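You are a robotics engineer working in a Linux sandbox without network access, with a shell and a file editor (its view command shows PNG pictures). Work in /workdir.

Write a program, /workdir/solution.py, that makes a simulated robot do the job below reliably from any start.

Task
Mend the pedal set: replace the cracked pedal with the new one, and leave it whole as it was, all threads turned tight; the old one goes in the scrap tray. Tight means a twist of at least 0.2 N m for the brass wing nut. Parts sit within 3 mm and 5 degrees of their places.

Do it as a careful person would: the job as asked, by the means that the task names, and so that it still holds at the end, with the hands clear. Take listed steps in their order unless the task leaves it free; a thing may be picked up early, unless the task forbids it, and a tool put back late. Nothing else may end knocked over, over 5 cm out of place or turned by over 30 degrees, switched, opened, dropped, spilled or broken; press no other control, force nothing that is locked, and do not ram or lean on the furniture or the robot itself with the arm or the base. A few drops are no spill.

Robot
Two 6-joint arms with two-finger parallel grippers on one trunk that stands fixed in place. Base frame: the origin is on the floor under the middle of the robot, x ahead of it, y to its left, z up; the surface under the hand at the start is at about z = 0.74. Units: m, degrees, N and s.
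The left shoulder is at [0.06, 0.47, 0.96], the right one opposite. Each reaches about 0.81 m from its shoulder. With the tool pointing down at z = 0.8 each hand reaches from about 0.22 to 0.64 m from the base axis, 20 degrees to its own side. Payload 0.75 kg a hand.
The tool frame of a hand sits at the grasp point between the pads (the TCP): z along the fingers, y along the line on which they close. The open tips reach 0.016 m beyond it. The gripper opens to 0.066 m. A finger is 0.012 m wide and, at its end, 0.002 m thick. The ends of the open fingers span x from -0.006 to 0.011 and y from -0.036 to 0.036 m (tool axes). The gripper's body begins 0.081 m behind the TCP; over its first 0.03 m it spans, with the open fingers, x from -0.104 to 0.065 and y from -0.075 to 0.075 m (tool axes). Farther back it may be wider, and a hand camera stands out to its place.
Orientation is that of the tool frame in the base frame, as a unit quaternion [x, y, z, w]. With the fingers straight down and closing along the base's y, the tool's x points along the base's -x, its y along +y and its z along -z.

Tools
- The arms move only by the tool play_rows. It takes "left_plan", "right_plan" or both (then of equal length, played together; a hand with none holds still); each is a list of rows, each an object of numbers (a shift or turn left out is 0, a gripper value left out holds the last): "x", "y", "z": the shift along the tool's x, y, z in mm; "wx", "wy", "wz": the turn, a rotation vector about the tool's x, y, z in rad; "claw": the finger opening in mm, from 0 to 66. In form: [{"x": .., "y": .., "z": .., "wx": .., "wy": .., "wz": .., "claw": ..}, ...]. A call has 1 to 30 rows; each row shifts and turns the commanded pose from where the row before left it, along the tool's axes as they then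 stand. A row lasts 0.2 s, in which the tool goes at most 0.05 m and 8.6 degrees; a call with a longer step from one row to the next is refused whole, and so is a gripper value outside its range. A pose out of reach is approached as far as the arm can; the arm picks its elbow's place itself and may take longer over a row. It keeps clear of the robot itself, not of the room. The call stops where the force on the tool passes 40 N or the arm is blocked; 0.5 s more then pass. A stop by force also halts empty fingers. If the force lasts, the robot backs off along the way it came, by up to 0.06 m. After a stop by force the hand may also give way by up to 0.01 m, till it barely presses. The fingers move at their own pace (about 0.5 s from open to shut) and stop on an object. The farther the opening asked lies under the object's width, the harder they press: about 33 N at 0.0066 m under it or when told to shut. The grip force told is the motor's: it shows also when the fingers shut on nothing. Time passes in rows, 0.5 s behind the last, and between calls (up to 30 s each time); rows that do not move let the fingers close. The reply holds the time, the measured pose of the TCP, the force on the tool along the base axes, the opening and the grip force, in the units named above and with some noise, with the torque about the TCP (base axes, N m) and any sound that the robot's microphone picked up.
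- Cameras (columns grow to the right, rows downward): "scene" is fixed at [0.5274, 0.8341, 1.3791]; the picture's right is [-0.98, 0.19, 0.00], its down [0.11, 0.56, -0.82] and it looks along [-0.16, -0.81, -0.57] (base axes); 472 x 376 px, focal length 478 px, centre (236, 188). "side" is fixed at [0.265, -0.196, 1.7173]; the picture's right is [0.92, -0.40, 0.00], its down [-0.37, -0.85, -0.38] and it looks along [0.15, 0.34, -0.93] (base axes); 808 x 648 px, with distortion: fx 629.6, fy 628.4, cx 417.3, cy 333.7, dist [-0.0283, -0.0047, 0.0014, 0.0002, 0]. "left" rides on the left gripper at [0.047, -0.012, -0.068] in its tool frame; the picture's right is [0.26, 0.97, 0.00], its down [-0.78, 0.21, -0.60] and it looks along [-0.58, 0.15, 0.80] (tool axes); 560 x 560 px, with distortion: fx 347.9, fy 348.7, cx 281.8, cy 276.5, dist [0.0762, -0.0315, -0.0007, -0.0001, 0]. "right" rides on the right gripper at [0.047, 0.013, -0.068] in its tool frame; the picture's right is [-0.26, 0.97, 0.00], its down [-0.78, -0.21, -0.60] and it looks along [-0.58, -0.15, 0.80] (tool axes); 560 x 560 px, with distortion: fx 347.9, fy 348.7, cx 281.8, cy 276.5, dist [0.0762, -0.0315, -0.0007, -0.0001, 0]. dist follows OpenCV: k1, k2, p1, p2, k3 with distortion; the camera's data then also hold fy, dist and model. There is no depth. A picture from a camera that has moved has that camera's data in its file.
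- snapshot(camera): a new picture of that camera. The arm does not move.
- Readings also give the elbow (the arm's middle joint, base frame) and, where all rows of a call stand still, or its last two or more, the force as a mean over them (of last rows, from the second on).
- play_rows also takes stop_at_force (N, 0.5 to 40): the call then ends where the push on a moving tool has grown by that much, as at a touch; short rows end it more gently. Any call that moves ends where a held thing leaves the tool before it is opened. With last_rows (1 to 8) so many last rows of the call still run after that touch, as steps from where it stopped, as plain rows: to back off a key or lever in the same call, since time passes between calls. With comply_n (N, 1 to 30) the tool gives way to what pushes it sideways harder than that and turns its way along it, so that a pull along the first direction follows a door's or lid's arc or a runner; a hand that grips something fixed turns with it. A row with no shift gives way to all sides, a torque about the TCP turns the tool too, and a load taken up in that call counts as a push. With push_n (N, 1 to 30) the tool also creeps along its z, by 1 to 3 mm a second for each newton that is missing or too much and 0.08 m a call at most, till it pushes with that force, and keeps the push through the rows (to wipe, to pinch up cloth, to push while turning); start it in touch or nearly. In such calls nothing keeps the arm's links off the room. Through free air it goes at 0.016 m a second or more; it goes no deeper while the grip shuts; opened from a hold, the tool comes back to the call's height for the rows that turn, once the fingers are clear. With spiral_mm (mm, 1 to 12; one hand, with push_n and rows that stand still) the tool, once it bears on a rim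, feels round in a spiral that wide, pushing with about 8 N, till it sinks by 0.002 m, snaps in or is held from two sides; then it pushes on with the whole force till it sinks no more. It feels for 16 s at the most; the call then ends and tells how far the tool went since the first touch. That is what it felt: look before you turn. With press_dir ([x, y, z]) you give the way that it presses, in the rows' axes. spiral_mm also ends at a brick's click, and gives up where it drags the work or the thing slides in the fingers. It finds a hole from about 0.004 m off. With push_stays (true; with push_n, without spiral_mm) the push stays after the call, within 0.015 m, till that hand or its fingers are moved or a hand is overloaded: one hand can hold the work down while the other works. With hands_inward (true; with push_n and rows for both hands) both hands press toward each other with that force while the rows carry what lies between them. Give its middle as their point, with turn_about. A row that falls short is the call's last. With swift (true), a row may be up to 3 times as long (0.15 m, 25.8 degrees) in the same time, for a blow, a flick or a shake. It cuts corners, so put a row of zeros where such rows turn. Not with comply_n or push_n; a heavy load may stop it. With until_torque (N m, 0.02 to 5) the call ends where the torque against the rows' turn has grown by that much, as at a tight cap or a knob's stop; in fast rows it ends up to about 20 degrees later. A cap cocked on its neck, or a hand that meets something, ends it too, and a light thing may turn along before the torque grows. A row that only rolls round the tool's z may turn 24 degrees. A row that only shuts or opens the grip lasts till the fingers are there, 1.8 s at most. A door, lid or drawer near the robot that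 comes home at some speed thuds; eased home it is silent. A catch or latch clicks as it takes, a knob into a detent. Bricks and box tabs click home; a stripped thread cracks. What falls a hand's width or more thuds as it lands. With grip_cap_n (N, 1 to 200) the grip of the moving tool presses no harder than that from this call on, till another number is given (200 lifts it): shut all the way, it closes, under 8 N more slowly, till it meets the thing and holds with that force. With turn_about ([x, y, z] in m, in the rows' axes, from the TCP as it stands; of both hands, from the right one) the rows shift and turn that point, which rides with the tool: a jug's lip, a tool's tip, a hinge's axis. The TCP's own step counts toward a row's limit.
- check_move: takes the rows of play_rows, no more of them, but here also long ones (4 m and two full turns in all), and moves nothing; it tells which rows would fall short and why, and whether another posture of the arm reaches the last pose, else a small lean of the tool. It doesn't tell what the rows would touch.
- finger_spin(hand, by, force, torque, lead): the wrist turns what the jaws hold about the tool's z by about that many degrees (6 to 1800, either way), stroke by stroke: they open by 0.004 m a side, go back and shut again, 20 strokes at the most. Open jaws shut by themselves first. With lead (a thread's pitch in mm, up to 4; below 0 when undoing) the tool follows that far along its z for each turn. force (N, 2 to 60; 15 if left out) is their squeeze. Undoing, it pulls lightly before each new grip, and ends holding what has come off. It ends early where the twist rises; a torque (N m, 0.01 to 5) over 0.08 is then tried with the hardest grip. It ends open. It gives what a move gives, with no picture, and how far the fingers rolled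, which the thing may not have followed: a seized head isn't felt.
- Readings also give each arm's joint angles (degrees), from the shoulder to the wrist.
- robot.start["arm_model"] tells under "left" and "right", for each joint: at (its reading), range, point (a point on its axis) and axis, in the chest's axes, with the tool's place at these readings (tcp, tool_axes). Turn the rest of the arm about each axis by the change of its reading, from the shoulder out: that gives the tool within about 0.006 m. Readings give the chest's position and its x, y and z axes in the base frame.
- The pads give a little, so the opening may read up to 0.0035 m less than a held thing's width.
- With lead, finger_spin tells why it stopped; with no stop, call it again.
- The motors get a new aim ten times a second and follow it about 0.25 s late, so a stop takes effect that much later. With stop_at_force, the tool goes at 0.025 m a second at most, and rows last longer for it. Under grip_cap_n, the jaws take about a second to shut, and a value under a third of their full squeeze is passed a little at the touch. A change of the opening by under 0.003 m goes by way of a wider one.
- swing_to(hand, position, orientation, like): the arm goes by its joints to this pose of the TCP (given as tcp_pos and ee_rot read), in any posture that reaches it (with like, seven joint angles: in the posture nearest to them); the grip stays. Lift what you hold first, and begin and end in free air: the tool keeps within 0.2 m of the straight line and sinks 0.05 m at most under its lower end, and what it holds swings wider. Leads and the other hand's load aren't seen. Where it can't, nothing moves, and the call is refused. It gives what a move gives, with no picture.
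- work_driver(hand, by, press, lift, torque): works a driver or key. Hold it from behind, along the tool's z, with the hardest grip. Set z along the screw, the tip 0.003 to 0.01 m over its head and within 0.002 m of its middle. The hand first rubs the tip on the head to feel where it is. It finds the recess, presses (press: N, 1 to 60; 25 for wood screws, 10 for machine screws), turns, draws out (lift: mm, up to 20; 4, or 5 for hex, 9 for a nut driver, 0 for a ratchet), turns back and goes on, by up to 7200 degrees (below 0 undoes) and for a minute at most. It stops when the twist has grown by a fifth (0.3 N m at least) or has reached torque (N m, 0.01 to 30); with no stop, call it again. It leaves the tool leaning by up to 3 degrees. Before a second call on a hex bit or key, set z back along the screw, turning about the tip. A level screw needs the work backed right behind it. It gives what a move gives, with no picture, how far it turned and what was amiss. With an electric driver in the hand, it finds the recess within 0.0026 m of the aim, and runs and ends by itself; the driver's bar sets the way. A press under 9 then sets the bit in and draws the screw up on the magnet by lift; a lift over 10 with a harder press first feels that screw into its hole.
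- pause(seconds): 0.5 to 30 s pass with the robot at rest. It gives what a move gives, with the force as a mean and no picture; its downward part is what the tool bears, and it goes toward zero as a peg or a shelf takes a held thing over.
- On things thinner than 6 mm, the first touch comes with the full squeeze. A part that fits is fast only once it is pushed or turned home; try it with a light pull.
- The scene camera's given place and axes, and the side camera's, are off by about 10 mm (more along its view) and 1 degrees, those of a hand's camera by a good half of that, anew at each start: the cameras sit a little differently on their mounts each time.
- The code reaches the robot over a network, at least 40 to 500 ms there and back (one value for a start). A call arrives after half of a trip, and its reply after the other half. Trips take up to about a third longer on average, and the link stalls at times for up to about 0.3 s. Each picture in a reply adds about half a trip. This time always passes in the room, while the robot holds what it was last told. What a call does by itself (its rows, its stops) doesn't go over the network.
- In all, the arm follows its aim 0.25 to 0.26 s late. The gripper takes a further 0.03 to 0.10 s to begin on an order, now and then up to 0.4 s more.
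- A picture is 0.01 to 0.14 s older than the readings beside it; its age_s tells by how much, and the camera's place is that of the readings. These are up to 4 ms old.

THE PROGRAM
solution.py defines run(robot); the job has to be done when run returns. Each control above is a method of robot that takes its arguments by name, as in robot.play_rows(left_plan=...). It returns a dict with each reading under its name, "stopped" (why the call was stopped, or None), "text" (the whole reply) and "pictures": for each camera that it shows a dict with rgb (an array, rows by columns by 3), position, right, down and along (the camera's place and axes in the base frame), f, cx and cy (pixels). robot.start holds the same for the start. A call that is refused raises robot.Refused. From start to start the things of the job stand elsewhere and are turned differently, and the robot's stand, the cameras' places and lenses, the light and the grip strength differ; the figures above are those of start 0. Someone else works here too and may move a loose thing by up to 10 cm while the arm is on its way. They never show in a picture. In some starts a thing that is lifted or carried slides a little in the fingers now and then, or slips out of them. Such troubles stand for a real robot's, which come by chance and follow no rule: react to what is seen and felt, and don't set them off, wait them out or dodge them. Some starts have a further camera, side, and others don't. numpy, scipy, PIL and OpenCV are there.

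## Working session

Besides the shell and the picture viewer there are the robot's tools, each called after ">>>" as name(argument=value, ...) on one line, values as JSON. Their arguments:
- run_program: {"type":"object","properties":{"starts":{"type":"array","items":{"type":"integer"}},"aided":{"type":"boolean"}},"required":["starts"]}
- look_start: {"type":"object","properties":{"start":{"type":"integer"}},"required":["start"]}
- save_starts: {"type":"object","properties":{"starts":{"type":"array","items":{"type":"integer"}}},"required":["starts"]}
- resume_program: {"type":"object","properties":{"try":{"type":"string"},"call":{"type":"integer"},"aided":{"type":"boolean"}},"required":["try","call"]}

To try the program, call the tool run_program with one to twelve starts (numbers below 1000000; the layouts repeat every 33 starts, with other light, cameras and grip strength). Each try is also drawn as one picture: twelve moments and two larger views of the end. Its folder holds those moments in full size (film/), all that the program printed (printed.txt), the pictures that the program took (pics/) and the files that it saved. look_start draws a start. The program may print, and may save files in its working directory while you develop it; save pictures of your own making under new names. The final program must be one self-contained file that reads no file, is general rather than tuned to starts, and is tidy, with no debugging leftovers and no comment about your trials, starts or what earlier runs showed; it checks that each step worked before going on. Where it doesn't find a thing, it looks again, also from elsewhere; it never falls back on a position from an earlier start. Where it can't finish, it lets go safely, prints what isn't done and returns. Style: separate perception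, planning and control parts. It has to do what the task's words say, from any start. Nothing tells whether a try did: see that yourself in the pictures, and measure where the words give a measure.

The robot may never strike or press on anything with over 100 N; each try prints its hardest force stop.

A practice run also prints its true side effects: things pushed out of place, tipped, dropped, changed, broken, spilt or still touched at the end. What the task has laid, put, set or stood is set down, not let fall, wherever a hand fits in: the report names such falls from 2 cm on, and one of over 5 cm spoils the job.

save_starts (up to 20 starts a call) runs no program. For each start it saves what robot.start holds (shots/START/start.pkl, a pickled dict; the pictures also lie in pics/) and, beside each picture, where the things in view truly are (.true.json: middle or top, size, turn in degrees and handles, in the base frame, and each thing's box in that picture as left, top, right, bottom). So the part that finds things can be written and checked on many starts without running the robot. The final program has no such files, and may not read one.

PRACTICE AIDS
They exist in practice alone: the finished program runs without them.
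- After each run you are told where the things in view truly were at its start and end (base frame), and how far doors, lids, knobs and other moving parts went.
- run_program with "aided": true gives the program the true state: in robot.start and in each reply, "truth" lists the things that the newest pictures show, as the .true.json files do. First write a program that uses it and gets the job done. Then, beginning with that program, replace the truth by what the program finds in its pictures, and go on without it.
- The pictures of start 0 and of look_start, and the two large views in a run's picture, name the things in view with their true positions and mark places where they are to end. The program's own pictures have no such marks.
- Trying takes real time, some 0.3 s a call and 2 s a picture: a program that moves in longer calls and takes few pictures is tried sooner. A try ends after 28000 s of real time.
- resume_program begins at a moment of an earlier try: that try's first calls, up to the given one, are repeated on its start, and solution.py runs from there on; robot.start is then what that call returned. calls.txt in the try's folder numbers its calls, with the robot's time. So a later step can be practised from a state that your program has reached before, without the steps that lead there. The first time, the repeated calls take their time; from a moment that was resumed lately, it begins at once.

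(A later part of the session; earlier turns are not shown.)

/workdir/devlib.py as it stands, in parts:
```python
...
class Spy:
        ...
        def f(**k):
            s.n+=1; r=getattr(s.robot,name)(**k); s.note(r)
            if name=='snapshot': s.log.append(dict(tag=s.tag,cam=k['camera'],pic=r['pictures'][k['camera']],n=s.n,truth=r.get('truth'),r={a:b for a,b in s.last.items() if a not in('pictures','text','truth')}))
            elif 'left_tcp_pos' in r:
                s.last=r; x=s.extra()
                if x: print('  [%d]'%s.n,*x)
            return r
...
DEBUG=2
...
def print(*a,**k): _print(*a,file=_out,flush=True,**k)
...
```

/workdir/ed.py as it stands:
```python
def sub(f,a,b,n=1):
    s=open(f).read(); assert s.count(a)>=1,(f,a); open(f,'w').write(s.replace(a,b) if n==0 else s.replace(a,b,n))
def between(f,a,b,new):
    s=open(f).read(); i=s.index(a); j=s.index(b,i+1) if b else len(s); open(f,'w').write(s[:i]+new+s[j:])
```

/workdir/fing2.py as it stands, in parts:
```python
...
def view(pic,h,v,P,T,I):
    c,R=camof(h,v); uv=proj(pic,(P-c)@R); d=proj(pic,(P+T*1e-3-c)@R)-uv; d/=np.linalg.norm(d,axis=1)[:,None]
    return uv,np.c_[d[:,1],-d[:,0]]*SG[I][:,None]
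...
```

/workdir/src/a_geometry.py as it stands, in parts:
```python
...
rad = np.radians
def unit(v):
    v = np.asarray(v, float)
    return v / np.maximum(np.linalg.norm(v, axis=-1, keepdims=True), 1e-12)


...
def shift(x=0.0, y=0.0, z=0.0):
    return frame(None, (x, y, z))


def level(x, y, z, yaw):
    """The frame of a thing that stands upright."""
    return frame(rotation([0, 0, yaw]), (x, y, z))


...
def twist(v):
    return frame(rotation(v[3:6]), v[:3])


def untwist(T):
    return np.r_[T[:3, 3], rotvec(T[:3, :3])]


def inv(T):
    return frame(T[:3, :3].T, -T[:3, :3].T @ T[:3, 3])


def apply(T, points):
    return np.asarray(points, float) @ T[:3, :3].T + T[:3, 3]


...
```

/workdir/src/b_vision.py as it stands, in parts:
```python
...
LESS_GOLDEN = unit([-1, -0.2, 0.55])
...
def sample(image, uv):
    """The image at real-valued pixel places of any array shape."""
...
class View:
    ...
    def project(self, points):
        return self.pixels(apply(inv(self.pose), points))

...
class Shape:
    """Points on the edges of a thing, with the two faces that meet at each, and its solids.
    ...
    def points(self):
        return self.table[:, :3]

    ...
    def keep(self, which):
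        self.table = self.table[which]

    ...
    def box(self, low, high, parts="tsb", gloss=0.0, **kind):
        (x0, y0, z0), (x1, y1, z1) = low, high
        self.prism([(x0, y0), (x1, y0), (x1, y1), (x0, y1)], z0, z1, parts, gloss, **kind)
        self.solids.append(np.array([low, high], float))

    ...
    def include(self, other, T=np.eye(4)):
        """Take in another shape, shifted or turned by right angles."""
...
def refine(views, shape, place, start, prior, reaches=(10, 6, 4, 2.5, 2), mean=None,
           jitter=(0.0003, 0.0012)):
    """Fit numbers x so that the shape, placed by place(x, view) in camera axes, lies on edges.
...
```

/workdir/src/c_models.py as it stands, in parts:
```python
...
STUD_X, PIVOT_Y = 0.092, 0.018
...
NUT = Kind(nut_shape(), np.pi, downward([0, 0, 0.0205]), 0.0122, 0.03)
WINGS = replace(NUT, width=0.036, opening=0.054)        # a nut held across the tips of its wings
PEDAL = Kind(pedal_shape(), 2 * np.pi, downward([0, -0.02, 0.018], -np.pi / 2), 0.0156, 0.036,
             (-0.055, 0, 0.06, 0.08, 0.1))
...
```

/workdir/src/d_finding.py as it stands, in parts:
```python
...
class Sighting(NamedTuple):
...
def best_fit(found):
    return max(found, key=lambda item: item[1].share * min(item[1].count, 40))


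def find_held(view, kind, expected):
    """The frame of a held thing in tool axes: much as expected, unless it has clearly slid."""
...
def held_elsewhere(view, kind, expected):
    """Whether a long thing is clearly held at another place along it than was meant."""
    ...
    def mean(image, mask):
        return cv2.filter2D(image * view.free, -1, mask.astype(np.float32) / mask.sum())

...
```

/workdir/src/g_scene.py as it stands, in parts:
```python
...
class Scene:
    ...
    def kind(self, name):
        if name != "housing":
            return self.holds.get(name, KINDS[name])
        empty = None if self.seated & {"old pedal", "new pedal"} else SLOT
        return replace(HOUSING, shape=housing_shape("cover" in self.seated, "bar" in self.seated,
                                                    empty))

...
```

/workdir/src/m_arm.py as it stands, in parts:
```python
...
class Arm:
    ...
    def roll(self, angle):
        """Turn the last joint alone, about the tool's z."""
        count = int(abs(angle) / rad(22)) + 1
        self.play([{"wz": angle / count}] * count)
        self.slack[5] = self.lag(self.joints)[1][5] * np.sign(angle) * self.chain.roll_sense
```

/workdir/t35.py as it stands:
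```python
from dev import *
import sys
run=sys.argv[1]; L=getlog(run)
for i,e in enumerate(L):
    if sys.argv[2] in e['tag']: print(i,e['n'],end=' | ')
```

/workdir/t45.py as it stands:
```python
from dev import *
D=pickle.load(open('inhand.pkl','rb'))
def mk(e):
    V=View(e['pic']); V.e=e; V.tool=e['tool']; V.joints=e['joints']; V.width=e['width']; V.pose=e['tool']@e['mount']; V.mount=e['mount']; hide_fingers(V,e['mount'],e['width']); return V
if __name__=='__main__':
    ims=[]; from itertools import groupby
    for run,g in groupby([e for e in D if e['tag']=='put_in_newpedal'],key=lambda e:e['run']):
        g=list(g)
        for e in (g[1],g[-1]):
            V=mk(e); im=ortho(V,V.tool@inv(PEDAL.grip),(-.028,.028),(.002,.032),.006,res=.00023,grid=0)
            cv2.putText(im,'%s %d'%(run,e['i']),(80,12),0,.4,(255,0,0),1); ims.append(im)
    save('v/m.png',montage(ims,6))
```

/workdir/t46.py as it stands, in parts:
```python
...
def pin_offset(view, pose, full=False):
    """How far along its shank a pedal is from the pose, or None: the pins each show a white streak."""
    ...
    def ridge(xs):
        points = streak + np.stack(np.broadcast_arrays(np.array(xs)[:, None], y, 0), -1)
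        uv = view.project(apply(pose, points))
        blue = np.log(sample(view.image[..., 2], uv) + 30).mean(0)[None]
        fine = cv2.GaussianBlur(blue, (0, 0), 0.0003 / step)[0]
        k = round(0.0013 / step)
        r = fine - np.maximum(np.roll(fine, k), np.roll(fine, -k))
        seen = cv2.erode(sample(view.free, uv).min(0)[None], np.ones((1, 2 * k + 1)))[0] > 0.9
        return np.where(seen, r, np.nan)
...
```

```bash
cd /workdir; python3 - <<'E'
from ed import *
sub('t46.py',"blue = np.log(sample(view.image[..., 2], uv) + 30).mean(0)[None]","blue = ((sample(view.image[..., 2], uv) / 255) ** 1.5).mean(0)[None]")
E
python3 t46.py; python3 t45.py >/dev/null; cat > t47.py <<'E'
from t46 import *
for (run,tag),g in groupby(D,key=lambda e:(e['run'],e['tag'])):
    if tag=='put_in_newpedal': continue
    print(run,tag[:5],end=' ')
    for e in list(g)[:7]:
        V=mk(e); print('%.1f(%d,%d)'%tuple(np.array(pin_offset(V,V.tool@inv(PEDAL.grip)))*[1e3,100,100]),end=' ')
    print()
E
python3 t47.py | tail -24
```

```text
27:0 -1.6(30,0) -1.2(23,11) -1.2(37,0) 
27:1 0.6(43,0) -0.0(45,1) -0.0(57,1) 
28:2 1.6(22,2) 1.6(24,5) 1.8(57,0) 
28:3 1.2(51,0) 1.0(51,2) 1.0(70,0) 
28:5 1.4(47,0) 1.2(50,1) 0.4(55,5) 0.4(45,1) 0.2(70,1) 
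28:9 -1.6(50,0) -1.6(35,0) -1.4(68,0) 
29:10 -1.0(41,0) -0.8(40,9) -1.0(49,0) 
29:12 2.0(24,0) 2.2(33,2) 2.0(60,0) 
29:14 -1.8(41,0) -1.6(39,1) -1.4(52,0) 
29:15 2.2(45,0) 2.2(37,1) -1.2(10,0) -1.2(13,0) -1.0(15,0) 
29:16 -3.2(34,0) -3.0(45,0) -3.0(51,0) 
29:17 0.6(27,0) -0.0(34,12) -0.0(47,0) 
29:7 -1.4(31,1) -1.4(37,13) -1.2(65,1) 
29:9 -0.0(33,0) -0.8(34,14) -0.6(62,1) 
30:10 -2.0(38,0) -2.0(35,0) -1.8(39,0) -1.8(36,0) -1.8(45,1) 
30:11 -1.2(52,0) -1.2(42,5) -1.6(47,1) -1.8(45,1) -3.2(52,1) -5.8(37,5) -3.8(2,1) -3.6(4,1) -3.4(3,0) -3.4(3,0) -10.6(1,1) 
30:16 -2.8(35,0) -2.6(44,0) -2.6(41,0) -2.6(51,0) 
30:18 -1.0(39,0) -0.8(39,0) -0.6(44,1) -0.6(45,0) -0.6(46,0) 
30:19 2.6(17,0) 2.6(20,0) 2.8(31,3) 2.8(27,4) 2.8(43,0) 
30:20 2.2(10,0) 2.2(11,0) 2.0(25,0) 2.0(32,0) 1.8(38,0) 
30:21 -1.0(57,0) -1.0(49,0) -0.8(36,10) -0.8(36,0) -0.8(51,0) 
30:22 1.0(13,0) 0.4(34,8) 0.4(29,1) 0.6(44,0) 
30:25 -1.2(59,0) -1.2(60,0) -1.0(42,13) -1.0(47,0) -1.0(60,0) 
30:8 -3.4(54,0) -3.4(54,0) -3.2(40,2) -3.2(40,2) -3.2(45,0) 
36:16 -1.8(40,0) -1.6(41,0) -1.6(43,0) -2.0(47,0) -2.0(45,1) -2.0(39,0) -2.0(49,0) 
36:19 2.4(19,0) 2.6(20,1) 2.4(20,0) 2.2(25,1) 2.2(19,3) 2.4(41,0) 
36:23 2.8(26,0) 2.8(23,0) 2.8(21,0) 2.4(37,0) 2.4(36,0) 2.4(37,0) 2.4(49,0) 
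36:24 -18.0(0,0) -2.4(0,0) -3.2(0,0) -2.6(1,0) -2.0(1,0) -13.0(0,0) 
36:26 1.6(26,0) 1.4(23,0) 1.4(26,0) 1.2(33,0) 1.2(30,3) 1.2(35,4) 1.0(42,0) 
36:27 -1.4(29,0) -1.4(29,0) -1.4(31,0) -1.2(37,4) -1.2(37,1) -1.2(49,1) 
36:30 -2.0(44,0) -2.0(53,1) -1.8(42,6) -1.8(44,1) -1.8(43,0) -2.0(62,0) 
36:31 -2.0(46,0) -2.0(51,0) -2.0(49,0) -1.8(38,12) -2.4(46,1) -2.4(41,0) -2.4(44,7) -4.2(41,5) -7.0(18,0) -16.4(0,0) -4.8(0,0) 
36:32 -1.8(29,0) -2.0(34,1) -2.0(34,0) -1.8(36,0) -1.8(39,0) -1.8(42,1) -1.8(42,0) 
30:20 arran 0.2(13,0) 0.2(12,0) 0.2(13,0) 
30:20 scrap 0.4(21,1) 0.2(21,3) -0.2(24,0) -0.2(28,0) 
30:21 scrap -0.4(32,2) -0.4(36,0) -0.6(29,0) -0.6(31,0) 
30:22 arran 2.2(16,0) 2.0(20,0) 2.2(11,0) 
30:22 scrap -2.2(34,1) -2.4(33,4) -1.6(38,0) -1.4(33,0) -1.8(24,0) -1.8(31,0) 
30:23 arran 2.8(34,0) 2.8(36,0) 3.2(16,0) 
30:25 scrap 0.8(29,6) 0.8(31,27) 0.2(33,0) 0.2(32,0) 
30:8 arran 1.2(20,0) 1.2(19,0) 1.2(19,0) 1.0(25,1) 
30:8 scrap -1.2(43,23) -1.4(54,0) -1.4(52,0) 
36:16 arran 15.6(0,0) 4.0(0,0) 2.2(0,0) 0.4(0,0) 14.6(0,0) -18.0(0,0) 
36:16 scrap -0.8(43,1) -0.8(37,0) -1.2(33,0) -1.2(36,0) 
36:19 arran -18.0(0,0) 5.4(0,0) -18.0(0,0) -8.0(0,0) 
36:19 scrap -0.8(26,12) -0.8(25,25) -1.2(24,0) -1.2(22,0) 
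36:23 arran 8.0(0,0) 3.4(0,0) 3.2(0,0) 4.6(0,0) 
36:23 scrap 0.2(38,23) 0.2(38,24) -0.0(39,0) -0.0(39,0) 
36:24 arran -18.0(0,0) -4.2(0,0) -18.0(0,0) -18.0(0,0) -18.0(0,0) -5.0(0,0) 
36:24 scrap 0.6(21,0) 0.4(21,1) -0.0(18,0) -0.0(13,0) 
36:26 scrap 0.4(36,3) 0.4(32,1) 0.2(31,0) 0.2(32,0) 
36:27 arran -18.0(0,0) 7.8(0,0) 11.6(0,0) 11.2(0,0) 9.4(0,0) 8.4(5,0) 
36:27 scrap 0.6(32,1) 0.4(35,25) 0.2(31,0) 0.2(28,0) 
36:30 scrap -0.0(40,21) -0.0(41,11) -0.2(55,0) -0.2(54,0) 
36:31 scrap -0.6(48,1) -0.6(47,3) -0.8(60,0) -0.8(60,0) 
36:32 arran 13.4(0,0) 15.6(0,0) 9.6(0,0) 14.2(0,0) 14.4(0,0) 14.6(0,0) 13.0(0,0) 
36:32 scrap -0.4(32,2) -0.6(30,2) -1.0(31,0) -0.8(32,0) 
```

```bash
cd /workdir; python3 - <<'E'
from ed import *
between('src/d_finding.py','def fit_held(','def best_fit(','''def by_pins(view, placing):
    """A pedal's frame in tool axes, shifted along it to where its pins show, or None.

    The pins mirror what is round them, and are best known by the white streak along each.
    """
    def streak(side):
        across = side * np.linspace(0.012, 0.0165, 6)[:, None]
        uv = view.project(apply(pose, top + np.stack(np.broadcast_arrays(across, along, 0), -1)))
        white = ((sample(view.image[..., 2], uv) / 255) ** 1.5).mean(0)
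        white = cv2.GaussianBlur(white[None], (0, 0), 1.5)[0]
        seen = cv2.erode(sample(view.free, uv).min(0)[None], np.ones((1, 13)))[0] > 0.9
        return np.where(seen, white - np.maximum(np.roll(white, 6), np.roll(white, -6)), np.nan)[8:-8]

    pose, along, axis = view.tool @ placing, np.arange(-0.018, 0.018, 0.0002), [0, PIVOT_Y, 0.006]
    to_eye = unit(apply(inv(pose), view.pose[:3, 3]) - axis)
    top = axis + 0.0027 * unit((to_eye + pose[2, :3]) * [0, 1, 1])
    both = np.array([streak(-1), streak(1)])
    score = np.where(np.isnan(both).any(0), 0.6 * np.nan_to_num(both).sum(0), np.nan_to_num(both).min(0))
    if DEBUG: print('  pins %.2f %.1f' % (score.max(), along[8 + score.argmax()] * 1e3))
    return placing @ shift(0, along[8 + score.argmax()]) if score.max() > 0.07 else None


def fit_held(view, kind, start, leeway, sliding=None):
    """The frame in tool axes of a thing between the pads, near `start`, and how well it fits."""
    def held(v):
        return twist(np.r_[v[:5], 0]) @ start @ level(0, 0, 0, v[5])

    prior = [sliding or leeway, 0.0002, 0.003, 0.1 if kind is WINGS else 0.004, 15 * leeway,
             0.2 if kind is NUT else 0.005]
    fit = refine([view], kind.shape, lambda v, view: inv(view.mount) @ held(v), np.zeros(6), prior,
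                 (10, 6, 4, 2.5, 2), jitter=(0.0002, 0.003))
    return held(fit.x), fit


''')
E
cat > t48.py <<'E'
from t45 import *
from itertools import groupby
import copy,sys
def pedal2(drop,crease,gloss):
    shape = Shape()
    shape.box([-0.008, -0.082, 0], [0.008, 0.0933, 0.0125], "tb", gloss, bevel=0.0005, contrast=LESS_GOLDEN,step=.003)
    shape.keep(shape.points[:, 1] > -0.081)
    rest=copy.deepcopy(PEDAL.shape); p=rest.points
    shank=(abs(abs(p[:,0])-.008)<1e-6)|(abs(p[:,1]-.0933)<1e-6)
    side=(abs(p[:,1]-.018)<.003)&(abs(p[:,0])>.0085)&(abs(p[:,0])<.0189)
    rest.keep(~shank&~(side*drop).astype(bool)); return shape.include(rest)
if __name__=='__main__':
  for name,S in (('old',PEDAL.shape),('drop',pedal2(1,0,0)),('gloss',pedal2(1,0,rad(12)))):
    K=replace(PEDAL,shape=S); R=[]
    for (run,tag),g in groupby(D,key=lambda e:(e['run'],e['tag'])):
        if tag!='put_in_newpedal': continue
        for e in list(g)[:2]:
            V=mk(e); ex=by_pins(V,inv(PEDAL.grip))
            if ex is None: continue
            T,f=fit_held(V,K,ex,.003,.0003); R.append([f.share,f.count,*untwist(T@inv(ex))*1e3])
    R=np.array(R); print(name,R.mean(0),R.std(0))
E
python3 t48.py
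```

```text
old [ 0.771 57.984  0.055  0.027 -0.364  0.2   -6.447 -2.978] [ 0.089 10.905  0.259  0.062  1.276  0.948  9.037  3.485]
drop [ 0.791 60.5   -0.003  0.028 -0.053  1.196 -8.571 -3.888] [ 0.094 12.502  0.178  0.099  1.343  1.275  9.299  4.193]
gloss [ 0.805 63.     0.015  0.056 -0.452  0.399 -6.46  -3.453] [ 0.089 11.105  0.171  0.076  1.143  0.777 10.1    4.252]
```

```bash
cd /workdir; python3 - <<'E'
from ed import *
between('src/d_finding.py','def find_held(','def held_elsewhere(','''def find_held(view, kind, expected):
    """The frame of a held thing in tool axes: much as expected, unless it has clearly slid."""
    def best(starts, leeway):
        return best_fit(fit_held(view, kind, twist(np.array([x, 0, z, 0, rad(pitch), 0])) @ expected
                                 @ level(0, 0, 0, rad(spin)), leeway, sliding)
                        for x, z, pitch in starts for spin in ((0, -22, 22) if kind is NUT else (0,)))

    pinned = by_pins(view, expected) if kind is PEDAL else None
    expected, sliding, slides = (expected, None, (-0.006, 0.006)) if pinned is None else (pinned, 0.0003, [0])
    firm, fit = best([(0, 0, 0)], 0.001 if kind in (NUT, WINGS) else 0.0003)
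    slid, other = best([(0, 0, 0), *product(slides, (0, 0.005), (-6, 0, 6))], 0.003)
    if DEBUG: print('  held firm %.2f %d' % (fit.share, fit.count), untwist(firm @ inv(expected)) * 1e3, 'slid %.2f %d' % (other.share, other.count), untwist(slid @ inv(expected)) * 1e3, 'SLID' * (other.share > fit.share + 0.15))
    found = slid if other.share > max(fit.share + 0.15, 0.6) else firm
    pinned = by_pins(view, found) if kind is PEDAL else None
    return found if pinned is None else pinned


''')
E
awk '/^== put_in_newpedal/,/again: the new pedal was moved/' runs/036_start31/trace.txt | cut -c1-150 | head -75; python3 t35.py 36:31 put_in_newp
```

```text
== put_in_newpedal call 385 t 596 cpu 31
 seek housing True (array([356.91,  62.4 ]), '-90.8', '0.90')
 seek new pedal True (array([ 471.78, -107.84]), '-91.0', '1.00')
  recheck new pedal [-0.35  1.34 -4.95]
  reach new pedal [-0.   -0.03  0.71 -0.98  0.99  3.58]
  width 0.0156
  along near 0.65 47 far 0.71 42
  held firm 0.67 47 [ 0.3   0.12 -1.06 -0.1  -7.88 -6.34] slid 0.68 49 [  0.29   0.08  -0.67   0.08 -13.55  -7.21] 
   ease [ 0.65  0.68 10.07] [13.  11.4 -7.8]
  held firm 0.67 47 [ 0.04  0.03  0.09 -0.21 -2.71 -2.02] slid 0.71 51 [-0.08 -0.02  0.72 -0.12 -8.11 -3.13] 
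  held firm 0.75 54 [ 0.01 -0.02  0.37 -0.47 -2.53 -0.96] slid 0.78 57 [-5.1  -0.02  0.55  0.76 12.33  1.15] 
  aim track share 0.80 n 63 [ 0.52 -1.15  0.49] [0.34 0.34 1.4 ]
   above [ 0.96  0.38  1.05  1.36 -3.42  0.8 ]
     at [ 1.02 -1.3  -3.54 -4.54 -3.32  2.57] [ -6.8 -11.3   0.7]
     at [ 1.02 -1.3  -3.54 -4.54 -3.32  2.57] [ -6.8 -11.3   0.7]
  held firm 0.57 40 [  0.01   0.25  -1.46   0.7    2.61 -12.2 ] slid 0.73 52 [-7.14  0.08  1.44  0.84 82.08 -0.14] SLID
   ends [-12.65  -2.85] [-3.1 -4.5 -0.1]
  held firm 0.82 58 [-0.18  0.03  0.09 -0.98  5.03 -1.85] slid 0.89 63 [ 5.89 -0.11 -0.63 -0.99  2.08  3.81] 
   ends [-7.85 -6.75] [-6.2 -9.8 -1.9]
  held firm 0.86 61 [-0.06 -0.03  0.47 -0.59  0.38 -0.7 ] slid 0.92 65 [ 6.05 -0.12 -0.83 -1.24 -3.64  5.01] 
   ends [-10.52  -9.84] [-4.8 -7.7 -1.3]
   above [-0.19 -0.22  3.35 -0.63 -1.94 -1.52]
     at [-0.45 -0.26 -6.08 -4.4   0.19 -0.04] [-1.3 -1.2  3.8]
     at [-0.39  0.75 -7.47  5.84  5.77 -2.55] [ -5.4 -10.7   1.7]
   down 7.0 [ -5.3 -10.7  10.8]
   down 6.9 [-4.4 -9.2 19.6]
   down 5.6 [-2.6 -8.3 25.6]
  held firm 0.40 29 [ 0.07 -0.03 -2.17 -0.52  2.88 -4.7 ] slid 0.81 58 [  0.21  -0.04  -2.74  -0.08 108.06   1.65] SLID
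   home [ 4.9   2.25  2.65  4.05  1.51 16.78]
   ease [-1.04 -0.11 -1.91] [-10.1 -13.   11.5]
  held firm 0.45 32 [-0.1  -0.1   0.77 -1.51  2.48 -2.68] slid 0.80 56 [  0.92  -0.03  -1.11   0.95 107.1    2.9 ] SLID
   ease [-0.71 -1.38  7.47] [-13.6 -18.9  -1.6]
  held firm 0.80 56 [ 0.01  0.   -0.09  1.06  2.19  0.89] slid 0.79 55 [ 0.1   0.   -0.08  1.13  3.96  1.02] 
   ease [0.01 0.   6.56] [  2.1   4.2 -10.4]
  held firm 0.70 49 [ 0.11  0.03 -0.25  1.32  0.54 -0.22] slid 0.70 49 [ 0.22  0.02 -0.21  1.12  1.77  0.04] 
   ease [ 0.33 -1.35 10.07] [  0.3   1.4 -10.3]
  held firm 0.77 54 [ 0.04  0.03 -0.03  1.03  0.13 -0.66] slid 0.76 53 [ 0.07  0.02 -0.    0.83  0.48 -0.51] 
   ease [ 0.19 -1.3   7.72] [ 5.6  8.5 -9.4]
  held firm 0.79 55 [ 0.06  0.03 -0.19  0.89  0.2  -0.08] slid 0.80 56 [ 0.14  0.03 -0.17  1.14  0.7  -0.  ] 
  held firm 0.83 58 [ 0.08  0.04 -0.04  1.66 -0.19 -0.54] slid 0.86 60 [ 0.17  0.05 -0.05  2.19  0.27 -0.63] 
  aim track share 0.92 n 44 [-0.53  0.32 -0.37] [0.34 0.36 1.83]
   above [-0.2  -0.82  3.66 -1.13 -0.66  3.12]
     at [ 1.06 -0.62 -3.77 -2.96 -0.35  4.62] [-13.  -17.4  -1.6]
     at [ 1.06 -0.62 -3.77 -2.96 -0.35  4.62] [-13.  -17.4  -1.6]
  held firm 0.79 55 [-0.18 -0.1   0.68 -2.31  2.51  1.32] slid 0.76 53 [-0.23 -0.08  0.57 -1.37  4.53  1.89] 
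   ends [-6.78 -6.6 ] [-13.2 -19.1  -2.6]
  held firm 0.74 52 [-0.02 -0.04 -0.25 -0.99  1.23  1.54] slid 0.79 57 [-4.1  -0.1   1.67  0.51  9.85  4.18] 
   ends [-7.79 -6.68] [2.6 2.8 0.1]
  held firm 0.79 55 [-0.02 -0.02  0.07 -1.32  1.38 -0.09] slid 0.85 60 [-4.19 -0.03  1.81  2.2   8.38  1.17] 
   ends [-10.73 -10.45] [-11.1 -16.1  -1.8]
   above [-1.08  1.37  4.05  4.44  5.61 -2.66]
     at [ 0.74 -2.15 -3.77 -3.58 -3.27  4.37] [-11.  -15.5   6. ]
     at [-0.33 -1.52 -4.04 -1.76 -5.49 -9.35] [ -9.6 -15.    6.3]
   above [-0.02  0.42  5.8   2.25 -1.93  0.7 ]
     at [-0.17 -0.15 -2.88  2.46  1.92 -0.47] [-3.4 -4.   4. ]
     at [-1.31  0.19 -2.64  4.56  7.47 -3.42] [-11.9 -18.1   0.7]
   above [ 0.1  -0.6   2.88  0.31 -1.89  0.6 ]
     at [-0.39 -0.88 -2.51  0.49  2.31  1.62] [-11.2 -14.3   4.9]
     at [-1.49 -0.88 -2.5   0.44  2.32  1.74] [-14.1 -19.3   3.7]
   above [ 0.52  0.62  2.2   0.51  3.66 -2.66]
     at [ 0.21 -0.19 -3.51  0.46  0.26  1.73] [-11.2 -15.7   0.5]
     at [-0.36 -0.96 -4.27 -3.74 -6.18 -1.1 ] [-12.6 -18.8   0.8]
   above [-0.58  0.28  1.74  4.31  1.63 -2.02]
     at [-0.92  0.11 -0.21 -3.22 12.63  2.12] [1.1 1.  8.7]
     at [-0.92 -0.32 -2.47  4.31  0.23  2.1 ] [ 1.7 -1.2  6. ]
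   above [ 0.13 -0.21  1.08  0.37 -1.96  0.28]
     at [-0.43  0.45 -1.17  2.59  5.55 -3.19] [ 8.2 12.6  7.1]
     at [-1.01 -0.21 -3.22 -1.43  3.66 -2.85] [-11.7 -16.6   2.9]
   above [ 0.29 -0.19  2.99  0.33  0.04  0.21]
     at [-0.87  2.58 -0.75  2.64 10.22  0.5 ] [ -8.8 -12.1   0.9]
     at [-0.57  2.29 -2.16  4.35  1.31 -4.12] [ -8.4 -13.6  -1. ]
   above [-0.36  1.63  5.72  2.49  4.36  1.64]
     at [-0.63  0.13 -0.79  2.48  2.28  1.61] [-1.2 -3.8  7.9]
     at [-1.83 -0.08 -2.37 -5.89 -1.36 -9.76] [-12.  -19.2   6. ]
   ease [-1.68 -0.47  5.76] [14.7 22.1 -8.4]
55 388 | 56 390 | 57 393 | 58 408 | 59 410 | 60 412 | 61 414 | 62 423 | 63 426 | 64 428 | 65 438 | 66 441 | 67 443 | 68 445 | 69 447 | 70 449 | 71 450 | 72 459 | 73 461 | 74 464 | 75 542 | 76 544 | 77 546 | 78 547 | 79 557 | 80 559 | 81 562 | 82 565 | 83 568 | 84 622 | 85 624 | 86 626 | 87 635 | 88 637 | 89 640 | 90 644 | 91 652 | 92 657 | 93 659 | 94 663 | 95 673 | 96 682 | 97 686 | 98 696 | 99 698 | 100 700 | 101 702 | 102 711 | 103 713 | 104 722 | 
```

```bash
cd /workdir; cat src/g_scene.py src/d_gone.py; grep -n "HOVER =" src/*.py
```

```text
# ======================================================================================
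# Perception: what is known of the scene
# ======================================================================================

KINDS = {"housing": HOUSING, "tray": TRAY, "cover": COVER, "bar": BAR, "left nut": NUT,
         "right nut": NUT, "old pedal": PEDAL, "new pedal": PEDAL}


class Scene:
    """Where the things lie, and which parts are in the housing."""

    def __init__(self):
        self.bench = BenchMap()
        self.poses = {}
        self.seated = {"left nut", "right nut", "cover", "bar", "old pedal"}
        self.askew = {}                 # a seated part's frame in that of its place
        self.holds = {}                 # for a part that is to be held in another way than usual

    def seat(self, name):
        """The place of a part in the housing's frame."""
        if KINDS[name] is PEDAL:
            return shift(SLOT, 0, PEDAL_SEAT)
        return {"left nut": shift(-STUD_X, PIVOT_Y, COVER_TOP),
                "right nut": shift(STUD_X, PIVOT_Y, COVER_TOP),
                "cover": shift(0, 0, RIM_TOP), "bar": shift(0, PIVOT_Y, BAR_SEAT)}[name]

    def place(self, name):
        return self.poses["housing"] @ self.seat(name)

    def pose(self, name):
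        if name in self.seated:
            return self.place(name) @ self.askew.get(name, np.eye(4))
        return self.poses[name]

    def twins(self, name):
        """The poses of the things that look like this one."""
        poses = [self.pose(other) for other in {*self.poses, *self.seated}
                 if other != name and KINDS[other] is KINDS[name]]
        if KINDS[name] is PEDAL:
            poses += [self.poses["housing"] @ shift(x, 0, PEDAL_SEAT) for x in SLOTS if x != SLOT]
        return poses

    def forget(self, name):
        self.poses.pop(name, None)
        self.askew.pop(name, None)
        self.seated.discard(name)

    def note_fallen(self, name, pose):
        """Note that a part lies flat on the bench, back in its place, or in some other way."""
        self.forget(name)
        off, kind = inv(self.place(name)) @ pose, KINDS[name]
        if kind is NUT and norm(off[:2, 3]) < 0.003 and tilt_of(off) < rad(12):
            self.seated.add(name)
            self.askew[name] = level(0, 0, np.clip(off[2, 3], 0, THREAD), yaw_of(off))
        elif (norm(off[:3, 3]) < 0.003 and tilt_of(off) < rad(2)
              and abs(wrap(yaw_of(off), kind.period)) < rad(4)):
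            self.seated.add(name)
        else:
            self.poses[name] = upright(pose) if lies_flat(pose) else pose
            self.bench.claim(kind.shape, pose)

    def kind(self, name):
        if name != "housing":
            return self.holds.get(name, KINDS[name])
        empty = None if self.seated & {"old pedal", "new pedal"} else SLOT
        return replace(HOUSING, shape=housing_shape("cover" in self.seated, "bar" in self.seated,
                                                    empty))

    def things(self, *but):
        return [(self.kind(name).shape, pose) for name, pose in self.poses.items()
                if name not in but]


# ======================================================================================
# Perception: finding a part that has fallen, and may lie anyhow
# ======================================================================================


def edge_nearness(view, blur):
    """For each of six directions, how near each pixel is to an edge that faces that way."""
    log = np.log(view.image + 10)
    slope = np.stack([cv2.Sobel(log, -1, 1, 0), cv2.Sobel(log, -1, 0, 1)], -1) / 8
    maps = []
    for x, y in circle(1, 12)[:6]:
        across, along = (np.linalg.norm(slope @ way, axis=2) for way in ([x, y], [-y, x]))
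        edge = (across > 0.065) & (along < 0.5 * across) & (view.free > 0)
        distance = cv2.distanceTransform((~edge).astype(np.uint8), cv2.DIST_L2, 3)
        maps.append(1 / (1 + (distance / blur) ** 2))
    return np.where(view.free > 0, maps - 0.7 * np.mean(maps, 0), 0.1).astype(np.float32)


def edge_scores(view, nearness, shape, pose, shifts):
    """How well the shape's outline lies on edges, for the pose moved by each of the shifts."""
    to_camera = inv(view.pose)
    points, _, normal, _ = shape.outline(view, to_camera @ pose, everywhere=True)
    pick = slice(None, None, len(points) // 40 + 1)
    ways = np.round(np.arctan2(normal[pick, 1], normal[pick, 0]) / rad(30)).astype(int) % 6
    moved = apply(to_camera @ pose, points[pick]) + (shifts @ to_camera[:3, :3].T)[:, None]
    uv = np.clip(view.pixels(moved.astype(np.float32)), 0, len(view.free) - 1).astype(int)
    return nearness[ways, uv[..., 1], uv[..., 0]].sum(1) / max(len(ways), 1)


def brassiest(views, spots, count):
    """Those of the spots at which all the views show yellow, or a glint."""
    def brass(view):
        log = np.log(view.image + 10)
        like = np.maximum(4 * log @ [-1, 2, -1], 4 * log[..., 1] - 21).clip(0, 1) * (log[..., 1] > 4)
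        like = np.where(view.free > 0, cv2.GaussianBlur(like, (0, 0), 6), 0.1)
        return sample(like.astype(np.float32), view.project(spots)).clip(0.02, 0.4)

    return spots[np.argsort(-np.prod([brass(view) for view in views], 0))[:count]]


def attitudes(kind, yaw):
    """Ways in which a part may be turned after a fall."""
    if kind is NUT:
        return [level(0, 0, 0, turn) @ frame(rotation([roll, 0, 0])) @ level(0, 0, 0, spin)
                for turn in rad(np.arange(0, 360, 15))
                for roll, spin in rad([(0, 0), (180, 0), (92, 14), (92, -14)])]
    random = np.random.default_rng(0)
    turns = random.normal(0, rad([8, 8, 14]), (300, 3)) * random.uniform(0, 2, (300, 3))
    return [level(0, 0, 0, yaw + turn[2]) @ frame(rotation([*turn[:2], 0])) for turn in turns]


def track_freely(views, shape, guess, leeway=0.01, reaches=(16, 12, 8, 5, 3, 2)):
    """The pose of a thing at any slant that is within a few millimetres of the guess."""
    fit = refine(views, shape, lambda x, view: inv(view.pose) @ guess @ twist(x), np.zeros(6),
                 [leeway] * 3 + [leeway * 20] * 3, reaches)
    return guess @ twist(fit.x), fit


def find_fallen(views, kind, near, radius):
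    """The pose of a part that lies within the radius of `near`, at any height, or None."""
    shape, step = kind.shape.plain(), 0.004 if kind is NUT else 0.011
    corners = shape.corners.reshape(-1, 3)
    middle = (corners.min(0) + corners.max(0)) / 2
    centre = np.r_[apply(near, middle)[:2], BENCH]
    shifts = np.concatenate([plane_grid([-radius] * 2, [radius] * 2, step, z).reshape(-1, 3)
                             for z in np.arange(0.006, HANDLE_TOP + 0.015, step)])
    if kind is NUT:
        shifts = brassiest(views, centre + shifts, 2000) - centre
    maps, starts = [edge_nearness(view, 800 * step) for view in views], []
    for turn in attitudes(kind, yaw_of(near)):
        pose = shift(*centre) @ turn @ shift(*-middle)
        above = shifts[shifts[:, 2] + apply(pose, corners)[:, 2].min() > BENCH - step]
        if len(above):
            scores = sum(edge_scores(*pair, shape, pose, above) for pair in zip(views, maps))
            starts.append((scores.max(), shift(*above[scores.argmax()]) @ pose))
    starts = [pose for _, pose in sorted(starts, key=lambda start: -start[0])[:30]]
    starts += [seen.pose for view in views if (seen := find(view, kind, upright(near), radius))]
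    found = [track_freely(views, shape, pose) for pose in [near, *starts]]
    pose, fit = max(found, key=lambda item: item[1].share ** 2 * item[1].count)
    if DEBUG: print('  fallen', pose[:3, 3] * 1e3, '%.0f %.0f' % tuple(np.degrees([yaw_of(pose), tilt_of(pose)])), '%.2f %d' % (fit.share, fit.count), np.array(fit.shares), sum(norm((p - pose)[:3, 3]) < .003 for p, _ in found), 'next %.2f' % max([f.share for p, f in found if norm((p - pose)[:3, 3]) > .01 and f.count > 60] + [0]))
    return pose if fit.share > 0.62 and fit.count > 70 else None


src/h_planning.py:5:HOVER = 0.055
```

```bash
cd /workdir; sed -n 98,337p src/h_planning.py
```

```text
def grips(kind, pitches=(0,), leans=(0,), alongs=(0.0,), flip_cost=0.0):
    """Ways to hold a thing, each with its cost: the tool's pose in the thing's frame."""
    pads = shift(z=FINGER_TIP - 0.004)
    lowest = apply(kind.grip, hand_points(kind.opening))[:, 2].min()
    for flip, pitch, lean, along in product((0, 1), pitches, leans, alongs):
        turn = rotation([0, 0, flip * np.pi]) @ rotation([0, rad(pitch), 0])
        grip = kind.grip @ shift(along) @ pads @ frame(turn @ rotation([rad(lean), 0, 0])) @ inv(pads)
        sunk = lowest - apply(grip, hand_points(kind.opening))[:, 2].min()
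        yield (flip * flip_cost + (abs(pitch) + 3 * abs(lean)) / 15 + abs(along) / 0.05,
               raised(grip, max(0.0, sunk - 0.0005)))


def nut_grips(sense, pitches=(0,)):
    """The grips on the hub's flats that suit turning it on or off."""
    return [(cost, level(0, 0, 0, -sense * FLATS) @ grip) for cost, grip in grips(NUT, pitches)]


def grip_works(arm, kind, T, things, clearance=0.004):
    if max(arm.chain.stretch(T), arm.chain.stretch(raised(T, HOVER))) > -0.005:
        return False
    return (lowest_of_body(T) > BENCH + 0.012
            and all(norm(untwist(inv(T) @ other) * [1, 1, 1, .05, .05, .05]) > 0.012
                    for other in arm.blocked)
            and gap_to(apply(T, hand_points(kind.opening)), things) > clearance
            and arm.margin(T) > 0.005)


def choose_grip(arm, kind, choices, stations, clearance=0.004):
    """The cheapest grip that works at each station (a pose, the things round it), with its cost."""
    best = (np.inf, None)
    for cost, grip in sorted(choices, key=lambda choice: choice[0]):
        if cost < best[0] and all(grip_works(arm, kind, pose @ grip, things, clearance)
                                  for pose, things in stations):
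            rolls = np.array([arm.solve(pose @ grip)[5] for pose, _ in stations])
            cost += (0.3 * abs(np.diff(rolls)).sum() + 0.05 * abs(rolls[0] - arm.joints[5])
                     + 60 * max(overhang(pose @ grip) for pose, _ in stations))
            best = min(best, (cost, grip), key=lambda choice: choice[0])
    return best


def places(bench, arm, kind, things, source, yaws, least=0.011):
    """Poses on the bench with room for a thing and in easy reach, the best first."""
    room, found = bench.room(things), []
    half = int(np.linalg.norm(kind.shape.corners[..., :2], axis=2).max() / bench.CELL) + 2
    for yaw in yaws:
        turned = level(0, 0, 0, yaw)
        mask = fill_hulls(np.zeros((2 * half + 1,) * 2, np.uint8),
                          apply(turned, kind.shape.corners)[..., :2] / bench.CELL + half)
        gap = cv2.erode(room, mask, borderValue=0)[::2, ::2]
        spots, gap = bench.grid[::2, ::2][gap > least], gap[gap > least]
        reach = np.linalg.norm((spots + apply(turned, kind.grip[:3, 3]) - arm.chain.shoulder)[:, :2],
                               axis=1)
        cost = (3 * np.maximum(reach - EASY_REACH, 0) + 8 * np.maximum(0.025 - gap, 0)
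                + np.linalg.norm(spots[:, :2] - source[:2, 3], axis=1)
                + 0.02 * abs(wrap(yaw - yaw_of(source))))
        found += [(c, *spot, yaw) for c, spot in zip(cost, spots)]
    found = np.array(sorted(found)).reshape(-1, 5)[:, 1:]
    while len(found):
        yield level(*found[0])
        found = found[abs(found - found[0]).max(1) > 0.01]


def plan_spots(scene, arms, names, things, fingers, clearance):
    """For each of the parts a spot to wait on and the grip to bring it there, or None.

    `fingers` holds the points where a hand will be at work; the spots keep clear of them.
    """
    if not names:
        return {}
    name, tried = names[0], []
    arm, kind, source = arms[HAND_FOR[name]], KINDS[name], scene.pose(name)
    uses = [nut_grips(OFF), nut_grips(ON)] if kind is NUT else [list(grips(kind))]
    for spot in islice(places(scene.bench, arm, kind, things, source, SQUARE_YAWS), 400):
        if (any(norm((spot - other)[:2, 3]) < 0.02 for other in tried)
                or any(gap_to(points, [(kind.shape, spot)]) < 0.008 for points in fingers)):
            continue
        found = [choose_grip(arm, kind, choices, [(source, []), (spot, things)], clearance)[1]
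                 for choices in uses]
        if all(grip is not None for grip in found):
            more = [apply(spot @ grip, hand_points(kind.opening)) for grip in found]
            rest = plan_spots(scene, arms, names[1:], things + [(kind.shape, spot)], fingers + more,
                              clearance)
            if rest is not None:
                return {name: (spot, found[0]), **rest}
            tried.append(spot)
            if len(tried) == 2 * len(names):
                break
    return None


def curve(start, goal, bends=(0, 0, 0)):
    """Poses close together from start to goal; `bends` make x, y or the turn come early or late."""
    move = np.r_[(goal - start)[:2, 3], wrap(yaw_of(goal) - yaw_of(start))]
    t = np.linspace(0, 1, int(max(norm(move[:2]) / 0.02, abs(move[2]) / rad(4))) + 2)[:, None]
    return [level(*(start[:2, 3] + [x, y]), BENCH, yaw_of(start) + turn)
            for x, y, turn in (t + np.array(bends) * t * (1 - t)) * move]


def gaps_along(bench, room, shape, route):
    return np.array([room[bench.footprint([(shape, pose)]) > 0].min(initial=1.0) for pose in route])


def best_route(bench, start, goal, things):
    """A roomy way to slide the housing, and the least gap along it.

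    The housing turns easily only while it slides, and stops where it should only at the end of
    an even sweep: so the turn is spread over the way, which ends with a straight run-in.
    """
    def cost(route):
        steps = np.array([untwist(inv(a) @ b) for a, b in zip(route, route[1:])])
        lengths = np.linalg.norm(steps[:, :2], axis=1)
        lack = np.maximum(0.03 - gaps_along(bench, room, HOUSING.shape, route), 0)
        return (1e4 * (lack ** 2).max() + 1e4 * (lack ** 2).mean() + 8 * lengths.sum()
                + 0.1 * (abs(steps[:, 5]) / (lengths + 0.002)).max())

    room = bench.room(things, edge=False)
    nearest = min(start[0, 3], goal[0, 3]) - 0.001
    corners = [shift(*way) @ goal for way in circle(RUN_IN, 8) if goal[0, 3] + way[0] > nearest]
    route = min((curve(start, corner, bends) + curve(corner, goal)[1:] for corner in corners
                 for bends in product((0, -1, 1), (0, -1, 1), (0, -0.6, 0.6))), key=cost)
    return route, gaps_along(bench, room, HOUSING.shape, route).min()


def work_pose(scene, right):
    """Where the housing is in reach of both hands, with room for a pedal beside the tray."""
    tray_edge = apply(scene.poses["tray"], TRAY.shape.corners)[..., 1].max()
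    pose = level(max(0.355, scene.bench.front + HALF_WIDTH + 0.015),
                 np.clip(tray_edge + 0.225, 0.025, 0.095), BENCH, -np.pi / 2)
    while max(right.chain.stretch(raised(pose @ scene.seat(name) @ KINDS[name].grip, HOVER))
              for name in ("right nut", "new pedal")) > -0.013 and pose[1, 3] > -0.02:
        pose = shift(y=-0.002) @ pose
    return pose


def plan_lift(scene, arms, name, first, suits):
    """Hand, grip and goal for lifting a part to a place that `suits`, or None.

    The places in `first` are tried before all others.
    """
    kind, pose, things = KINDS[name], scene.poses[name], scene.things(name)
    obstacles = things + scene.bench.clutter()
    yaws = rad([-90, 90, -80, 100, -100, 80]) if kind is PEDAL else SQUARE_YAWS
    ways = nut_grips(ON, range(-30, 31, 10)) if kind is NUT else [
        *grips(kind, range(-30, 31, 10), alongs=(0, -0.012, 0.012, -0.025, 0.025))]
    for clearance, hand in product((0.004, 0.001), sorted(arms, key=lambda h: h != HAND_FOR[name])):
        arm = arms[hand]
        choices = [way for way in ways if grip_works(arm, kind, pose @ way[1], obstacles, clearance)]
        goals = places(scene.bench, arms[HAND_FOR[name]], kind, things, pose, yaws)
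        for goal in [*first, *islice(goals, 200)] if choices else ():
            _, grip = choose_grip(arm, kind, choices, [(pose, []), (goal, obstacles)])
            if grip is not None and suits(goal):
                return hand, grip, goal
    return None


def nut_pinch(pose, turn, pitch):
    """The tool's pose for taking a nut however it lies: by its wing tips, or across its hub."""
    middle = apply(pose, [0, 0, 0.0148 if turn % 180 else 0.005])
    ground = max(apply(pose, NUT.shape.points)[:, 2].min(), BENCH)
    T = downward([0, 0, 0], yaw_of(pose) + rad(turn), rad(pitch))
    low, high = sorted(apply(T, FINGER_EDGES[0] * [1, 0, 1]), key=lambda corner: corner[2])
    pad = low + (high - low) * max(0.18, 0.5 - abs(pitch) / 60)
    depth = max(ground - 0.0005, middle[2] - 0.004 - 0.02 * abs(pose[2, 0]))
    return shift(*(middle - pad)[:2], depth - low[2]) @ T


def plan_righting(scene, arms, name):
    """Hand, hold, grip and goal that stand a fallen nut up, or else lay it where that can be done.

    The hand can lean farthest when it sets the nut down on an end of the closed housing.
    """
    def works(arm, hold, T, clearance):
        return (not overhang(T) and grip_works(arm, hold, T, obstacles, clearance)
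                and arm.margin(raised(T, 0.11)) > 0.005)

    def handy(arm, goal):
        pinches = (nut_pinch(goal, turn, pitch) for turn in (90, -90) for pitch in (-35, 35))
        return any(T[:2, 2] @ goal[:2, 2] < 0.05 and works(arm, WINGS, T, 0.008) for T in pinches)

    pose, things = scene.poses[name], scene.things(name)
    obstacles, plans = things + scene.bench.clutter(), []
    pitches, steep = (0, -12, 12, -24, 24, -35, 35), (-50, 50, -64, 64)
    for hand, turn, pitch in product(arms, (0, 90, 180, -90), pitches):
        hold, T = WINGS if turn % 180 else NUT, nut_pinch(pose, turn, pitch)
        if works(arms[hand], hold, raised(T, 0.004), 0.002):
            for end in pitches + steep if hold is WINGS else [pitch]:
                lying = downward([0, 0, 0], 0, rad(end)) @ inv(T) @ pose
                tilt = tilt_of(lying)
                cost = (max(tilt, rad(12)) + 0.2 * (end in steep) if tilt < rad(34)
                        else 1 + abs(tilt - min(tilt_of(pose), rad(125))) + (hold is NUT))
                cost += 0.1 * rad(abs(pitch) + abs(end)) + 0.05 * (hand != HAND_FOR[name])
                if tilt < rad(34) or end not in steep:
                    plans.append((cost, hand, hold, inv(pose) @ T, end, lying))
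    for _, hand, hold, grip, end, lying in sorted(plans, key=lambda plan: plan[0])[:30]:
        arm, tips = arms[hand], apply(lying @ grip, FINGER_EDGES[0] * [1, 0, 1])
        lying = shift(*-lying[:2, 3], -np.r_[apply(lying, NUT.shape.points), tips][:, 2].min()) @ lying
        spots = ([scene.place(name) @ shift(0, -0.042)] if end in steep else
                 islice(places(scene.bench, arm, NUT, things, pose, [0.0], 0.035), 0, 300, 6))
        for spot, yaw in product(spots, rad(np.arange(0, 360, 10 if end in steep else 30))):
            goal = spot @ level(0, 0, 0, yaw) @ lying
            if (works(arm, WINGS, goal @ grip, 0.005 if end in steep else 0.008)
                    and (tilt_of(goal) < rad(34) or handy(arm, goal))):
                return hand, hold, grip, goal
    return None


def plan_slide(scene, arms, name):
    """Hand, grip and route that slide a part to where its own hand can lift it, or None."""
    def trouble(T):
        far = np.linalg.norm(apply(T, wrists) - chain.shoulder, axis=1).min() - chain.span
        cramped = 0.05 - sample(room, ((apply(T, kind.grip[:3, 3])[:2] - bench.corner) / bench.CELL)[::-1])
        return max(far, -0.04) + max(cramped, 0)

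    bench, kind, pose, things = scene.bench, KINDS[name], scene.poses[name], scene.things(name)
    chain = arms[HAND_FOR[name]].chain
    wrists = [apply(raised(grip, HOVER), [0, 0, -chain.hand_length])
              for _, grip in grips(kind, (-20, 0, 20))]
    room, plans = bench.room(things, edge=False), []
    least = min(0.012, *gaps_along(bench, room, kind.shape, [pose]))
    steps = np.arange(-0.14, 0.141, 0.02)
    goals = [shift(x, y) @ pose @ level(0, 0, 0, rad(turn))
             for x, y, turn in product(steps, steps, (0, -20, 20, -40, 40))]
    goals = [(trouble(T) + 0.1 * norm(untwist(inv(pose) @ T) * [1, 1, 0, 0, 0, 0.2]), T)
             for T in goals if trouble(T) < trouble(pose) - 0.008
             and apply(T, kind.shape.corners)[..., 0].min() > bench.corner[0]]
    goals = [(cost, curve(pose, T)) for cost, T in sorted(goals, key=lambda goal: goal[0])]
    goals = [goal for goal in goals if gaps_along(bench, room, kind.shape, goal[1]).min() >= least]
    choices = sorted(grips(kind, range(-30, 31, 10), (0, -12, 12, -22, 22), kind.alongs),
                     key=lambda choice: choice[0])
    for hand, arm in arms.items():
        usable = (choice for choice in choices if grip_works(arm, kind, pose @ choice[1], things))
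        for grip_cost, grip in islice(usable, 12):
            for cost, route in goals:
                if (all(grip_works(arm, kind, T @ grip, things) for T in route[::-3])
                        and abs(arm.solve(route[-1] @ grip) - arm.solve(pose @ grip))[5] < 2):
                    plans.append((cost + 0.004 * grip_cost, hand, grip, route))
                    break
    return min(plans, key=lambda plan: plan[0])[1:] if plans else None
```

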